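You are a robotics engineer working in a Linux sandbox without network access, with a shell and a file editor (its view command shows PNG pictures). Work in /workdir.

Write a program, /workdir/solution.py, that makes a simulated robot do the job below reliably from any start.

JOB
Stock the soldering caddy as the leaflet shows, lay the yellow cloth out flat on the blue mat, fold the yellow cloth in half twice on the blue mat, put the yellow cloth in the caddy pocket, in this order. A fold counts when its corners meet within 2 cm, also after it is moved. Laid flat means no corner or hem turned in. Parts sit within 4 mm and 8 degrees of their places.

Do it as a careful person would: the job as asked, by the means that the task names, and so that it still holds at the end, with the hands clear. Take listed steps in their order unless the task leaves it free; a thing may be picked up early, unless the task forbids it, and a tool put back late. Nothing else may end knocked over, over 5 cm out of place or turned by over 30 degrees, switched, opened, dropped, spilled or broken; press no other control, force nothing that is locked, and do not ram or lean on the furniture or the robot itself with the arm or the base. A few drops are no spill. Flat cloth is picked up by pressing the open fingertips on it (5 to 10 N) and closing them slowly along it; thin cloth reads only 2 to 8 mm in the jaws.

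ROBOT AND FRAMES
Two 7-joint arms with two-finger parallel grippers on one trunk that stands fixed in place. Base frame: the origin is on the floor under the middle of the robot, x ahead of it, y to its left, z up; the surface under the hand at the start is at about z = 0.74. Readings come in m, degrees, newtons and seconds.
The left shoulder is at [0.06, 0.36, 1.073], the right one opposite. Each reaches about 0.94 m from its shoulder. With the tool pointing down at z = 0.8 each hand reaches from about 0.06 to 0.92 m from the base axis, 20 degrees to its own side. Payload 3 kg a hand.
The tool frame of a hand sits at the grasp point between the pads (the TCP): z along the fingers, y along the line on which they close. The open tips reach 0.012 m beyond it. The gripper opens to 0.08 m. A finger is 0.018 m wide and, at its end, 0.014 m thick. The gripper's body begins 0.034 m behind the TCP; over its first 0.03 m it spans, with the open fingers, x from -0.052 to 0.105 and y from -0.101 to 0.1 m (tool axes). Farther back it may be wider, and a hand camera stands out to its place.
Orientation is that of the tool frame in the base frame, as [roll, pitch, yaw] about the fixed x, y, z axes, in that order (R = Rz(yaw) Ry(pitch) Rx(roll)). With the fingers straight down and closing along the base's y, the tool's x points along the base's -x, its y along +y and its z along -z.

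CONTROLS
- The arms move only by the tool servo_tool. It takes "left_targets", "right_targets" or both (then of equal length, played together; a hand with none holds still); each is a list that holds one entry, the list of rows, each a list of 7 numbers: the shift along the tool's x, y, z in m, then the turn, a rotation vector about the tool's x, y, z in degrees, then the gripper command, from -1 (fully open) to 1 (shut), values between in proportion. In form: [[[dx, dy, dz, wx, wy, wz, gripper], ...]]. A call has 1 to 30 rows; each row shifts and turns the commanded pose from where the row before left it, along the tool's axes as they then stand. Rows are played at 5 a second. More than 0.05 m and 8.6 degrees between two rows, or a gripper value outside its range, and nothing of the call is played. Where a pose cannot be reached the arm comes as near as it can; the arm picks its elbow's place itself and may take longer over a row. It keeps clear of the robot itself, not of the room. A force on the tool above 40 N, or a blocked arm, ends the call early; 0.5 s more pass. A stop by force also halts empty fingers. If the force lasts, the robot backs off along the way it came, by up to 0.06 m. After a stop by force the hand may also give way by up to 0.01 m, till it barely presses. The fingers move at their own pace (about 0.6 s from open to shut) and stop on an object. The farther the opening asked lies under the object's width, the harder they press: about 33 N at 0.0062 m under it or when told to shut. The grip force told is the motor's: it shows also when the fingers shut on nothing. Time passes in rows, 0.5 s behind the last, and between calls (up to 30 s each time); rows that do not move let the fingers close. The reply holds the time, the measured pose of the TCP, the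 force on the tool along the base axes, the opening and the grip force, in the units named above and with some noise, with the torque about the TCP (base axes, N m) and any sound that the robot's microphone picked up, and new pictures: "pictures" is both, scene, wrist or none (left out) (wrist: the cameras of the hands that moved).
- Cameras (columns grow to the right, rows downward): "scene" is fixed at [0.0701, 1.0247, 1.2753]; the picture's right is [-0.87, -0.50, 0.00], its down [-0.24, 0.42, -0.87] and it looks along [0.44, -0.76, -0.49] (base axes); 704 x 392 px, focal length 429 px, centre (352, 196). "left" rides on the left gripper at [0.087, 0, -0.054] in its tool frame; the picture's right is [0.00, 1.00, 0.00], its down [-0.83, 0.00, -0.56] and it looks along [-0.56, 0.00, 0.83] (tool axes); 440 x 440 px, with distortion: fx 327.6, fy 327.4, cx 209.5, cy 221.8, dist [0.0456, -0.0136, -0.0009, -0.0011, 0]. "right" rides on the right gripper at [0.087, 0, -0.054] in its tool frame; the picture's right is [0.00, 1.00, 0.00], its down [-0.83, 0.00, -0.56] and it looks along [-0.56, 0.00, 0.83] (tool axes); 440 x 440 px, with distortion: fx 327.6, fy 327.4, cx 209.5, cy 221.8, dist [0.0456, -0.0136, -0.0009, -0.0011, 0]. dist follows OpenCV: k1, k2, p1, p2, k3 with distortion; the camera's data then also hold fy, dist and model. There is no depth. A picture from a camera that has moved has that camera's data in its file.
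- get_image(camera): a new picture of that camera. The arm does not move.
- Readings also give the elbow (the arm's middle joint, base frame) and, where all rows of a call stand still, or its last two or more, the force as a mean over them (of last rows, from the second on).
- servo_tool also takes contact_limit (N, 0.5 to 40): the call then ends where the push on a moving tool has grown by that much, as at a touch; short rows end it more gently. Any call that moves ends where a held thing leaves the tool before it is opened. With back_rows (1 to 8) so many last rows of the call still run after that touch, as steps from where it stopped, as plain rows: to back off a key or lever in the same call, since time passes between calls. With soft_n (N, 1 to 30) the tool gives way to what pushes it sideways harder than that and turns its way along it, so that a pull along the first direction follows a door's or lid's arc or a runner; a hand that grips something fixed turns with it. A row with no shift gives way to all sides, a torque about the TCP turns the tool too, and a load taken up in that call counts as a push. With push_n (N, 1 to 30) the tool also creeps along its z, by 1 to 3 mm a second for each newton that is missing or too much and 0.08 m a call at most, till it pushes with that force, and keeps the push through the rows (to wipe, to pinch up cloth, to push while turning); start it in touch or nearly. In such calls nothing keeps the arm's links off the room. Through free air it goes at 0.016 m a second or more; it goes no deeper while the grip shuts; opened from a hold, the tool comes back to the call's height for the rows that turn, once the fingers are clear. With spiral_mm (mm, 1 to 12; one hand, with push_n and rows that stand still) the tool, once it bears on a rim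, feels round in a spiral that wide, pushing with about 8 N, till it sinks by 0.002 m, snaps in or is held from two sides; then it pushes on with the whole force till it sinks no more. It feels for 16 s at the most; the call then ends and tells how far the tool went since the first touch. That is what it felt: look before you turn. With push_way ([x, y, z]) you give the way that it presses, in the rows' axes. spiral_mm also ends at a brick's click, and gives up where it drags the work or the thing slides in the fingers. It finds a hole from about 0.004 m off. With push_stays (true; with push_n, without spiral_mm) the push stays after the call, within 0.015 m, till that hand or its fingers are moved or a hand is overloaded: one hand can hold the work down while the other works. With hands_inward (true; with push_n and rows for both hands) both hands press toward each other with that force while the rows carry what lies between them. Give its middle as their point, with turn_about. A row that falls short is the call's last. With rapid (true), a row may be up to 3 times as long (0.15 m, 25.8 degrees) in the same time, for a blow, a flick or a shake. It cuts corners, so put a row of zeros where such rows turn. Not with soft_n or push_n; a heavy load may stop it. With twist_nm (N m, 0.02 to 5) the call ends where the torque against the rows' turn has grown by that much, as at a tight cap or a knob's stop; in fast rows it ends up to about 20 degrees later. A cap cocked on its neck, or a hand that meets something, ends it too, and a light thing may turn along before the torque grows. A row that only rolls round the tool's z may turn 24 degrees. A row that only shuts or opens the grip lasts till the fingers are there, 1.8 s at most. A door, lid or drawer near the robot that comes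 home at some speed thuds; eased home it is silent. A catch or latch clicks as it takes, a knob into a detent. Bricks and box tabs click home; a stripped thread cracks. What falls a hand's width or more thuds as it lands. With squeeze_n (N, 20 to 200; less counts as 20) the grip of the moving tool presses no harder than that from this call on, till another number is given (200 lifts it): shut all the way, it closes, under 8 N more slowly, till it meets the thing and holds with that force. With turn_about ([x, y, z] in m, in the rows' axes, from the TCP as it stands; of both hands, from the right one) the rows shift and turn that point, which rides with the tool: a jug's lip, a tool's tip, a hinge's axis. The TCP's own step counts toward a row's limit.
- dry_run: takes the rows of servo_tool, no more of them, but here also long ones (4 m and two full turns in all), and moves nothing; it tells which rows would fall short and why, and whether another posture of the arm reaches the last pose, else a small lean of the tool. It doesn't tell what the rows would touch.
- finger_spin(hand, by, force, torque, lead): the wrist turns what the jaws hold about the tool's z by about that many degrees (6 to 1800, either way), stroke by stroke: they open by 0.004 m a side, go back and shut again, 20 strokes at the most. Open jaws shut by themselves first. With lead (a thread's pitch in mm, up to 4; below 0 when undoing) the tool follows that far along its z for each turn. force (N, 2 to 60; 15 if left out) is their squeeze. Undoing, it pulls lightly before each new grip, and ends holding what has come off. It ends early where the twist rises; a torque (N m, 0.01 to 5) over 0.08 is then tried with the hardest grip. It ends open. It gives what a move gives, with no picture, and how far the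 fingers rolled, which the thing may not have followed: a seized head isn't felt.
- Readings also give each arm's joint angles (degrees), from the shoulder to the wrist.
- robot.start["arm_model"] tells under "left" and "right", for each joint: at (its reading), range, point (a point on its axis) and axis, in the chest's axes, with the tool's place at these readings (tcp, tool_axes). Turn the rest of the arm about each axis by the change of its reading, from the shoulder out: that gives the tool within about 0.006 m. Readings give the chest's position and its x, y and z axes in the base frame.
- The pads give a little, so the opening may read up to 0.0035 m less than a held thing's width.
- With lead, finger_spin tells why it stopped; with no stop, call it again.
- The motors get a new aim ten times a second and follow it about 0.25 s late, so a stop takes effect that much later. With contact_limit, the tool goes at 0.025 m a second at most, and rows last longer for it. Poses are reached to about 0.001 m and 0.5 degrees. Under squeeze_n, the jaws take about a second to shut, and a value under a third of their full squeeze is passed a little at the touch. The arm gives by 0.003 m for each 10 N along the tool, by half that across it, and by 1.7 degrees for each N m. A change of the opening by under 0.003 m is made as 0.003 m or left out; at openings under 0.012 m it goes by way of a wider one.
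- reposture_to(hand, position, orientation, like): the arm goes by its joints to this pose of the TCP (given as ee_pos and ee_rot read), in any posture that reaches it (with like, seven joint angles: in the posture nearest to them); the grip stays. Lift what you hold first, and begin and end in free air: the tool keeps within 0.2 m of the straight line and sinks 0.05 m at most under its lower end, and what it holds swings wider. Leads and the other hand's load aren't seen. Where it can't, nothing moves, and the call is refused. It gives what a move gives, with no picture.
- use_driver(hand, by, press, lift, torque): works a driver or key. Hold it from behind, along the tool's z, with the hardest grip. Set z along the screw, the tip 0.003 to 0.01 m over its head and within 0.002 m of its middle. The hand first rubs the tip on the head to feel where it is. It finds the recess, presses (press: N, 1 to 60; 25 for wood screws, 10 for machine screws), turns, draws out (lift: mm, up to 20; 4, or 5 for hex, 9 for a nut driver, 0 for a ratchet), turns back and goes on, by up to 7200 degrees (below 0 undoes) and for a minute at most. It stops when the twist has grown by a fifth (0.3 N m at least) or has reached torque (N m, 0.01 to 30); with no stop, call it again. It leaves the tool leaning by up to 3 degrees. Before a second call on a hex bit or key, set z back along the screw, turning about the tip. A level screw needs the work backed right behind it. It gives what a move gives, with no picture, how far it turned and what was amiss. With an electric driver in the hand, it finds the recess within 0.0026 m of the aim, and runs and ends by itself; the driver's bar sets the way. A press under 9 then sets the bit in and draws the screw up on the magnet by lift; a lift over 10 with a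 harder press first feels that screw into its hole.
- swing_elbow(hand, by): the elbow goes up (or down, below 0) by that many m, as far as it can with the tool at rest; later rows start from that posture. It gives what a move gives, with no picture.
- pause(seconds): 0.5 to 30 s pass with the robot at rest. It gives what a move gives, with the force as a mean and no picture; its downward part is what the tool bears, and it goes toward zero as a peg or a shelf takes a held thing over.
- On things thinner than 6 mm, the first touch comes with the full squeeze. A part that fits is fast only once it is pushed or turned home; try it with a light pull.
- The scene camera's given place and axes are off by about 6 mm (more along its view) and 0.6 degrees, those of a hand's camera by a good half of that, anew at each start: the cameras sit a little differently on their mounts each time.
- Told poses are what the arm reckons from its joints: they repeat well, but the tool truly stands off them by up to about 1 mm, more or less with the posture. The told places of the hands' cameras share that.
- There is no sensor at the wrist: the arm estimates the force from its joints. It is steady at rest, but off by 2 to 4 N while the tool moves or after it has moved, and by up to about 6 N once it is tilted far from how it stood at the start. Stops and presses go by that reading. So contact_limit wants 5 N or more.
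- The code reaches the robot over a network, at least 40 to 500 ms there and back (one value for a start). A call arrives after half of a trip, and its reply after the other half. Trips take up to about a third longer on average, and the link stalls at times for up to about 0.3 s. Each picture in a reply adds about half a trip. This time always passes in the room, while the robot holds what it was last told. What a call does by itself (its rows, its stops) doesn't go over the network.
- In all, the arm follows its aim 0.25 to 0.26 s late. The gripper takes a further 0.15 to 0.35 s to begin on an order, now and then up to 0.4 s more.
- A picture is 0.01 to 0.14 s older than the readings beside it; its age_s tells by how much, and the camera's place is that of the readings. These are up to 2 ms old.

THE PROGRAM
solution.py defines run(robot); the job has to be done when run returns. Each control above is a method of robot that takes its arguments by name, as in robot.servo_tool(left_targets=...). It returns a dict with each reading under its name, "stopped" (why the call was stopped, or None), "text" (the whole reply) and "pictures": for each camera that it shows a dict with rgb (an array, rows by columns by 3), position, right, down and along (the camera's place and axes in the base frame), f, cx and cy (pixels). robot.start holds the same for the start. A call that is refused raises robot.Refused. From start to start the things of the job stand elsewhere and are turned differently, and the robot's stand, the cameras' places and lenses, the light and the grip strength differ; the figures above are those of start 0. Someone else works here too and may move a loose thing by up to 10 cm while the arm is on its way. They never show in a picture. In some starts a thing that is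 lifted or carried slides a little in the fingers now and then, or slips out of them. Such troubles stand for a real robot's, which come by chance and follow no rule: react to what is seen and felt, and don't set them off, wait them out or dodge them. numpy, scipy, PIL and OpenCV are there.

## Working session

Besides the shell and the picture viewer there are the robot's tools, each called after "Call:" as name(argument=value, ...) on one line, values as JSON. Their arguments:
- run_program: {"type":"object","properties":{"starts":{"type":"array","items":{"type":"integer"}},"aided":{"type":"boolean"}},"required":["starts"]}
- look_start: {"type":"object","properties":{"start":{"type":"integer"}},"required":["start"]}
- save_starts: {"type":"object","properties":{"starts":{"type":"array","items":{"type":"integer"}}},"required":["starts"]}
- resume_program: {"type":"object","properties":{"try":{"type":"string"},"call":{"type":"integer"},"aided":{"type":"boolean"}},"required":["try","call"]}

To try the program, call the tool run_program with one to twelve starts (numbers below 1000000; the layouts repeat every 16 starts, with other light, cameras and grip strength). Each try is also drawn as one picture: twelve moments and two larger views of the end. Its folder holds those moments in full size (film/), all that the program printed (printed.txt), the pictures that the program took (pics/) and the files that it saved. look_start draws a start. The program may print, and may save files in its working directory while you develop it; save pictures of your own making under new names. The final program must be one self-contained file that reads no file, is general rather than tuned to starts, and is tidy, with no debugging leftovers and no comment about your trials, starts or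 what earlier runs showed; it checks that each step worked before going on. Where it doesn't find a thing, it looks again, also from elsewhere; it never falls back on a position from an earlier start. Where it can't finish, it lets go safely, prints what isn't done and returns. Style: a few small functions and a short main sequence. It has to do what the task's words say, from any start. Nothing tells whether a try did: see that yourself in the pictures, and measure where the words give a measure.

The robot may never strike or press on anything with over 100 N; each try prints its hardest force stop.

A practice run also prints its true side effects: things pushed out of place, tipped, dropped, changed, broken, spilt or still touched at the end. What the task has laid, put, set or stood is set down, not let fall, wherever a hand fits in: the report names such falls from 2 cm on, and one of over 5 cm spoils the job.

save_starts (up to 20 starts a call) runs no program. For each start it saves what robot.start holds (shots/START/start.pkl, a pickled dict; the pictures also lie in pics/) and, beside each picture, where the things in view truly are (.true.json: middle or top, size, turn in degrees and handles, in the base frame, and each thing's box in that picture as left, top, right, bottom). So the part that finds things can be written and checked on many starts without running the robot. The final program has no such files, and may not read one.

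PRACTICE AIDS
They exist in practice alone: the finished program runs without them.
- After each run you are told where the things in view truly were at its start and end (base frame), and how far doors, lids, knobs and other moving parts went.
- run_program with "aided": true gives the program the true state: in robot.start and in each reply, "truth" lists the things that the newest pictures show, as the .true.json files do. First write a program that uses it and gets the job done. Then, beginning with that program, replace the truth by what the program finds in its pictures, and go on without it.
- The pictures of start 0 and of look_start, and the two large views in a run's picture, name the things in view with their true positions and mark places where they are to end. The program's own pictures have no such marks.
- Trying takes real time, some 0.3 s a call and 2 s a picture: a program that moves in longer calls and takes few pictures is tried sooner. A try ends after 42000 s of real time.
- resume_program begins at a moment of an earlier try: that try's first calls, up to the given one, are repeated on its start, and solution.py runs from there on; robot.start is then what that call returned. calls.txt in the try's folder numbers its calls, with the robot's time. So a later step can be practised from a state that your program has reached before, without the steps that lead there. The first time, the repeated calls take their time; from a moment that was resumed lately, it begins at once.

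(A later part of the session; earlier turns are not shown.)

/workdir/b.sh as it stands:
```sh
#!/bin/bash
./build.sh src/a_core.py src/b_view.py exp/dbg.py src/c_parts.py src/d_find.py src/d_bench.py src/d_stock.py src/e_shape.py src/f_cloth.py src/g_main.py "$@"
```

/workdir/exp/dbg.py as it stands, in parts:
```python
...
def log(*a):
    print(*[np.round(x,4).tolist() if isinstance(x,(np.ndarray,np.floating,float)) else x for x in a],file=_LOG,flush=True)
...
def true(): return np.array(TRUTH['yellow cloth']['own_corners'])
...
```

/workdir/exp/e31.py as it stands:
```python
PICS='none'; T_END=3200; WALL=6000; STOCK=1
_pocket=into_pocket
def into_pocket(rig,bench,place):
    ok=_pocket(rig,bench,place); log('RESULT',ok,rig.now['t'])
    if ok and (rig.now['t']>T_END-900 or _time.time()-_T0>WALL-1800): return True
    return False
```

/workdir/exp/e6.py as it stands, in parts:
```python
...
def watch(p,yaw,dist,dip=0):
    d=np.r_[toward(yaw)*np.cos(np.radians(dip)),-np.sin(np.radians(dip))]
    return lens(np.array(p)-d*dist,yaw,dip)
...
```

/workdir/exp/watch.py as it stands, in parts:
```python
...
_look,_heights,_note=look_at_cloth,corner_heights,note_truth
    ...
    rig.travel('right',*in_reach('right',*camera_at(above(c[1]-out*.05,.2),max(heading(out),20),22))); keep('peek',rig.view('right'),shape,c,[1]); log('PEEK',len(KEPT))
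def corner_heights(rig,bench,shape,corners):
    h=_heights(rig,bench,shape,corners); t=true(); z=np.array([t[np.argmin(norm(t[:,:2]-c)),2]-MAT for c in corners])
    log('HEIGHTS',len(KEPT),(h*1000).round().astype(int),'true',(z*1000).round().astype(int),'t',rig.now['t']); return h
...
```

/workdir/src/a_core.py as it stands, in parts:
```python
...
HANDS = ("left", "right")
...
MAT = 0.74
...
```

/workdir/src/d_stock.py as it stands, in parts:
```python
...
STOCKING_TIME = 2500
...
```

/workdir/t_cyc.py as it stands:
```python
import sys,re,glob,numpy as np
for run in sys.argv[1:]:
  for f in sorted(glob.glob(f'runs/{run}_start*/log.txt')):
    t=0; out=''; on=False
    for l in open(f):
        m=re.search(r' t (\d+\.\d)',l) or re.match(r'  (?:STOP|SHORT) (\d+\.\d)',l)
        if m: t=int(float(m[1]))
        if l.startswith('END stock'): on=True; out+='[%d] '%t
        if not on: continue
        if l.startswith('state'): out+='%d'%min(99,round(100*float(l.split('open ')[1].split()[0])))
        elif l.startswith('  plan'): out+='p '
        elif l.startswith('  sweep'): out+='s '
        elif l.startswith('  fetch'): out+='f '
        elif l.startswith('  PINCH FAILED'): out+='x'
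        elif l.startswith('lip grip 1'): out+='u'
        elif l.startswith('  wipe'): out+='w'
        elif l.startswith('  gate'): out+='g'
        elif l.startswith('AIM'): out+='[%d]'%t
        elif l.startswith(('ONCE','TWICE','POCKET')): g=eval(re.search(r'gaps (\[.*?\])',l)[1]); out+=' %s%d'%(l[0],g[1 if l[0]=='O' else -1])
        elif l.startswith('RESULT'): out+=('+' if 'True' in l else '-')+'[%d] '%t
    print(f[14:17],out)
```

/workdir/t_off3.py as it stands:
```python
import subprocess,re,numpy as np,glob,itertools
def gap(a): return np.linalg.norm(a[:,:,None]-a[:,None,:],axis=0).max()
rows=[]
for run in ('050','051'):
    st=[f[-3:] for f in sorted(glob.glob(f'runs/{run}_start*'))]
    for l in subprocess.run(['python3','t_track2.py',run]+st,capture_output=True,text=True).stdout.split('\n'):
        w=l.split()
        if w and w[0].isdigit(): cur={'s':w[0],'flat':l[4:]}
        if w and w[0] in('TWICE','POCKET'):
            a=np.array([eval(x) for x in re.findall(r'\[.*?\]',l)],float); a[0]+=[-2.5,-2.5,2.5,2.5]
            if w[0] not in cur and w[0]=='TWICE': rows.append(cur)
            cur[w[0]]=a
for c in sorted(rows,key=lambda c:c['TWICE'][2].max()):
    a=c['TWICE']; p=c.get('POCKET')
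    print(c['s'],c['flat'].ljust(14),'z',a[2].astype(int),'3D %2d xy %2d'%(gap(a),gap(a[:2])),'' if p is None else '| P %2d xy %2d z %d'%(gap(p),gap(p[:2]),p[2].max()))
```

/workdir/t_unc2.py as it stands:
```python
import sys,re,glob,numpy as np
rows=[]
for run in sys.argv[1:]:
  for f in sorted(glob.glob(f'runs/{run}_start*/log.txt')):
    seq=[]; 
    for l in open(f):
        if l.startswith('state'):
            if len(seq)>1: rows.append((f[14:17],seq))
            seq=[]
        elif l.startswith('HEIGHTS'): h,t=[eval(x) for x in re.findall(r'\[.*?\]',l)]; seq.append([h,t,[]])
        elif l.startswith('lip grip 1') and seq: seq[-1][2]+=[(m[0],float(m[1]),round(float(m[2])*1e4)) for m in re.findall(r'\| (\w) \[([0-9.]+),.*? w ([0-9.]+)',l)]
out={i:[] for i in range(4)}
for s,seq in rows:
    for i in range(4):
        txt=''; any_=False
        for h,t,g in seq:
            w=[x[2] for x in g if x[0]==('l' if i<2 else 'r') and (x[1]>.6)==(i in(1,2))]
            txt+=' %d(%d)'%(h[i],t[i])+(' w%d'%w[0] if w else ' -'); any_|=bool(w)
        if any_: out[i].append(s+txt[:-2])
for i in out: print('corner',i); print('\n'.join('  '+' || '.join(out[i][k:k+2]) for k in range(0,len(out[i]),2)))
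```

```bash
cd /workdir && python3 - <<'E'
s=open('exp/watch.py').read()
s=s.replace("""def corner_heights(rig,bench,shape,corners):
    h=_heights(rig,bench,shape,corners); t=true();""","""def corner_heights(rig,bench,shape,corners,hands=HANDS):
    h=_heights(rig,bench,shape,corners,hands); t=true()
    if len(hands)==1: log('OPENCORNER',(h*1000).round(1),'true',((t[:,2]-MAT)*1000).round()); return h
   """)
open('exp/watch.py','w').write(s)
E
sed -n 18,26p exp/watch.py; cat t_smoke3.py | head -40; ./b.sh exp/watch.py exp/e31.py; timeout 500 python3 t_smoke3.py 641 2>&1 | tail -15 | cut -c1-200
```

```text
def corner_heights(rig,bench,shape,corners,hands=HANDS):
    h=_heights(rig,bench,shape,corners,hands); t=true()
    if len(hands)==1: log('OPENCORNER',(h*1000).round(1),'true',((t[:,2]-MAT)*1000).round()); return h
    z=np.array([t[np.argmin(norm(t[:,:2]-c)),2]-MAT for c in corners])
    log('HEIGHTS',len(KEPT),(h*1000).round().astype(int),'true',(z*1000).round().astype(int),'t',rig.now['t']); return h
def look_at_cloth(rig,bench,middle=None,height=.002):
    if middle is None and (rig.now['t']>T_END or _time.time()-_T0>WALL): raise Unfinished('time')
    return _look(rig,bench,middle,height)
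def run(robot):
# smoke test of the cloth chain with a synthetic cloth; reports the least room per calling function. args: start (of run 039)
from fake import *
import inspect,collections,warnings; warnings.simplefilter('ignore')
ST=int(sys.argv[1]); L=ST%16; rng=np.random.default_rng(ST); FREE=pickle.load(open('v/free.pkl','rb'))[ST]
T=start_truth(L); bc=T['caddy board']['centre']; c=(np.array([bc[0],bc[1]+.035,.772]),np.eye(3)); C=np.array(bc[:2])-[.185,.25]
W={'poly':C+[.2,-.2]+np.array([[0,.06],[.07,0],[.02,-.08],[-.06,-.03]])}
DEV=hasattr(S,'TRUTH')
def setc(poly,own,z=[.745]*4):
    W['poly']=poly; W['z']=np.array(z)
    if DEV: S.TRUTH['yellow cloth']={'own_corners':np.c_[own,z].tolist(),'lies_open':1,'top_z':.75}
ROOM=collections.defaultdict(lambda:[9,9,9]); TER=[]
class F(Fake):
    def get_image(s,camera):
        p=np.array(s.n[camera+'_ee_pos']); R=Ro.from_euler('xyz',s.n[camera+'_ee_rot'],degrees=True).as_matrix()
        d=dict(position=p+R@S.LENS,right=R@[0,1,0],down=R@[-.829,0,-.559],along=R@[-.559,0,.829],f=327.,cx=215.,cy=220.,rgb=np.zeros((440,440,3),np.uint8)+np.uint8([60,100,140]))
        v=S.View(d,np.zeros(6)); P=np.c_[W['poly'],[.742]*4]; cv2.fillPoly(d['rgb'],[np.int32(v.pixels(P)*16)],(220,180,10),shift=4)
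        for i in range(4):
            if W['z'][i]>.746:
                a,b=S.unit(P[i-1]-P[i])*.02,S.unit(P[(i+1)%4]-P[i])*.02
                cv2.fillPoly(d['rgb'],[np.int32(v.pixels(np.array([P[i]+a,P[i]+b,P[i]+(a+b)*.25+[0,0,W['z'][i]-.742]]))*16)],(220,180,10),shift=4)
        for f in p+S.fingers(s.n[camera+'_grip_width'])@R.T: cv2.fillConvexPoly(d['rgb'],cv2.convexHull(np.int32(v.pixels(f))),(20,20,20))
        if inspect.stack()[2][3]=='corner_heights': cv2.imwrite('/workdir/v/low_%s.png'%camera,d['rgb'][:,:,::-1])
        return {'pictures':{camera:d}}
    def servo_tool(s,**k):
        who=[f[3] for f in inspect.stack() if f[3] in('uncurl','corner_heights','take_stack','lay_in_pocket','drape','spread','sweep','wipe','pinch_up','look_at_cloth','fetch_back')]
        if TER and who:
            at={h:(np.array(s.n[h+'_ee_pos']),Ro.from_euler('xyz',s.n[h+'_ee_rot'],degrees=True)) for h in S.HANDS}; op={h:s.n[h+'_grip_width'] for h in S.HANDS}
            for i in range(len(next(v for n,v in k.items() if n.endswith('targets'))[0])):
                for h in S.HANDS:
                    if h+'_targets' in k: r=k[h+'_targets'][0][i]; p,R=at[h]; at[h]=p+R.apply(r[:3]),R*Ro.from_rotvec(r[3:6],degrees=True); op[h]=(1-r[6])*.04
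                P={h:(p,R.as_matrix()) for h,(p,R) in at.items()}
                now=[min(TER[0].room_for_hand(S.raised(P[h],.003),op[h]) for h in P),S.arms_apart(P['left'],P['right']),min(S.reach_left(h,*P[h]) for h in P)]
                ROOM[who[-1]]=np.minimum(ROOM[who[-1]],now)
        return super().servo_tool(**k)
r=F(L,[]); del r.start['truth']; r.n.pop('truth'); setc(W['poly'],W['poly'])
def mb(rig):
    b=S.Bench(c,S.leaflet_parts(),[rig.view('left')]); b.grey=np.array([90.,90,90]); b.free=FREE.copy(); b.note=lambda v:v; return b
S.meet_bench=mb
def st(rig,b):
    for p in b.parts: p.pose=b.seat(p,90)
2130 solution.py
HEIGHTS 0 [16, 2, 12, 17] true [18, 3, 13, 18] t 91.3
HEIGHTS 0 [16, 2, 0, 1] true [18, 3, 3, 3] t 131.2
  gate 0.0014 [0.0, 0.001, 0.0022, -0.001] [0.0165, 0.0025, 0.0005, 0.001] 0.0 0.007000000216066837
HEIGHTS 0 [16, 2, 16, 16] true [18, 3, 18, 18] t 183.1
HEIGHTS 0 [17, 2, 1, 2] true [18, 3, 3, 3] t 239.0
  gate 0.0014 [0.0002, 0.001, 0.0023, 0.0004] [0.017, 0.002, 0.001, 0.0015] 0.001 0.007000000216066837
HEIGHTS 0 [12, 2, 16, 16] true [13, 3, 18, 18] t 290.9
HEIGHTS 0 [0, 1, 1, 1] true [3, 3, 3, 3] t 346.8
  gate 0.0014 [0.0016, 0.001, 0.0022, -0.0001] [0.0005, 0.001, 0.001, 0.001] 0.002 0.007000000216066837
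HEIGHTS 0 [16, 2, 12, 17] true [18, 3, 13, 18] t 552.7
HEIGHTS 0 [16, 2, 0, 1] true [18, 3, 3, 3] t 592.6
  gate 0.0014 [0.0, 0.001, 0.0022, -0.001] [0.0165, 0.0025, 0.0005, 0.001] 0.0 0.007000000216066837
HEIGHTS 0 [1, 2, 12, 17] true [3, 3, 13, 18] t 644.5
HEIGHTS 0 [2, 2, 12, 2] true [3, 3, 13, 3] t 679.0
  gate 0.0013 [0.0018, 0.0022, 0.0014, 0.0009] [0.002, 0.0025, 0.0115, 0.0015] 0.001 0.007000000216066837
```

```bash
cd /workdir && sed -n 40,80p t_smoke3.py; timeout 500 python3 t_smoke3.py 641 2>&1 | head -30 | cut -c1-200; grep -c "" log.txt; grep "OPENC\|RESULT\|Trace\|Error" log.txt | head
```

```text
    for p in b.parts: p.pose=b.seat(p,90)
    rig.travel('left',S.above(c[0],.3),S.tool(-60)); rig.travel('right',*S.RIGHT_REST)
    TER.append(S.Terrain(b,b.solids(),10))
S.stock=st; S.STOCK=1; S.T_END=900
def wrap(name,after,before=None):
    f=getattr(S,name)
    def g(*a):
        if before: before(*a)
        x=f(*a); after(*a); return x
    setattr(S,name,g)
loose=lambda *a: setc(*[C+[.2,-.2]+np.array([[.1,.14],[.1,-.14],[-.1,-.05],[-.12,.14]])]*2)
wrap('sweep',loose); wrap('fetch_back',loose)
wrap('spread',lambda rig,sh,place,*a: setc(*[S.corners_of(*place[0],.295,.295)]*2,.74+rng.choice([.003,.013,.018],4)))
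wrap('uncurl',lambda *a: setc(W['poly'],W['poly'],np.where(rng.random(4)<.5,.743,W['z'])))
def draped(rig,grips,hem,way,*a):
    if grips[-1].layers==1: u=S.across(way); k=S.corners_of(hem+way*.07,u,.295,.145)
    else: k=S.corners_of(hem+way*.07,way,.146,.146)
    setc(k,k)
N=[0]
def pk(rig,b,g,c):
    N[0]+=1; k=S.corners_of(b.pocket,S.toward(2),.147+.03*(N[0]==1),.147); setc(k,k)
wrap('lay_in_pocket',pk); wrap('drape',draped)
_w=S.Rig.width
S.Rig.width=lambda s,h: 0.0 if inspect.stack()[2][3]=='take_by_faces' and rng.random()<.2 else _w(s,h)
S.run(r); print(ST,r.calls,r.n['t'],{k:np.round(np.array(v)*1000).astype(int).tolist() for k,v in ROOM.items()})
if DEV: print('\n'.join(l[:170] for l in open('/tmp/off/log.txt').read().split('\n') if l.startswith(('HEIGHTS','  gate','Trace','  File','  KEPT')) or 'Error' in l or len(sys.argv)>2)[-1500:])
st done 6.4
stow_cloth done 798.0
641 308 798.0 {'look_at_cloth': [53, 60, 12], 'sweep': [25, 312, 144], 'spread': [13, 142, 17], 'corner_heights': [168, 424, 128], 'uncurl': [36, 147, 53], 'pinch_up': [12, 78, 109], 'drape': [22, 86,
HEIGHTS 0 [16, 2, 12, 17] true [18, 3, 13, 18] t 91.3
HEIGHTS 0 [16, 2, 0, 1] true [18, 3, 3, 3] t 131.2
  gate 0.0014 [0.0, 0.001, 0.0022, -0.001] [0.0165, 0.0025, 0.0005, 0.001] 0.0 0.007000000216066837
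HEIGHTS 0 [16, 2, 16, 16] true [18, 3, 18, 18] t 183.1
HEIGHTS 0 [17, 2, 1, 2] true [18, 3, 3, 3] t 239.0
  gate 0.0014 [0.0002, 0.001, 0.0023, 0.0004] [0.017, 0.002, 0.001, 0.0015] 0.001 0.007000000216066837
HEIGHTS 0 [12, 2, 16, 16] true [13, 3, 18, 18] t 290.9
HEIGHTS 0 [0, 1, 1, 1] true [3, 3, 3, 3] t 346.8
  gate 0.0014 [0.0016, 0.001, 0.0022, -0.0001] [0.0005, 0.001, 0.001, 0.001] 0.002 0.007000000216066837
HEIGHTS 0 [16, 2, 12, 17] true [18, 3, 13, 18] t 552.7
HEIGHTS 0 [16, 2, 0, 1] true [18, 3, 3, 3] t 592.6
  gate 0.0014 [0.0, 0.001, 0.0022, -0.001] [0.0165, 0.0025, 0.0005, 0.001] 0.0 0.007000000216066837
HEIGHTS 0 [1, 2, 12, 17] true [3, 3, 13, 18] t 644.5
HEIGHTS 0 [2, 2, 12, 2] true [3, 3, 13, 3] t 679.0
  gate 0.0013 [0.0018, 0.0022, 0.0014, 0.0009] [0.002, 0.0025, 0.0115, 0.0015] 0.001 0.007000000216066837
0
```

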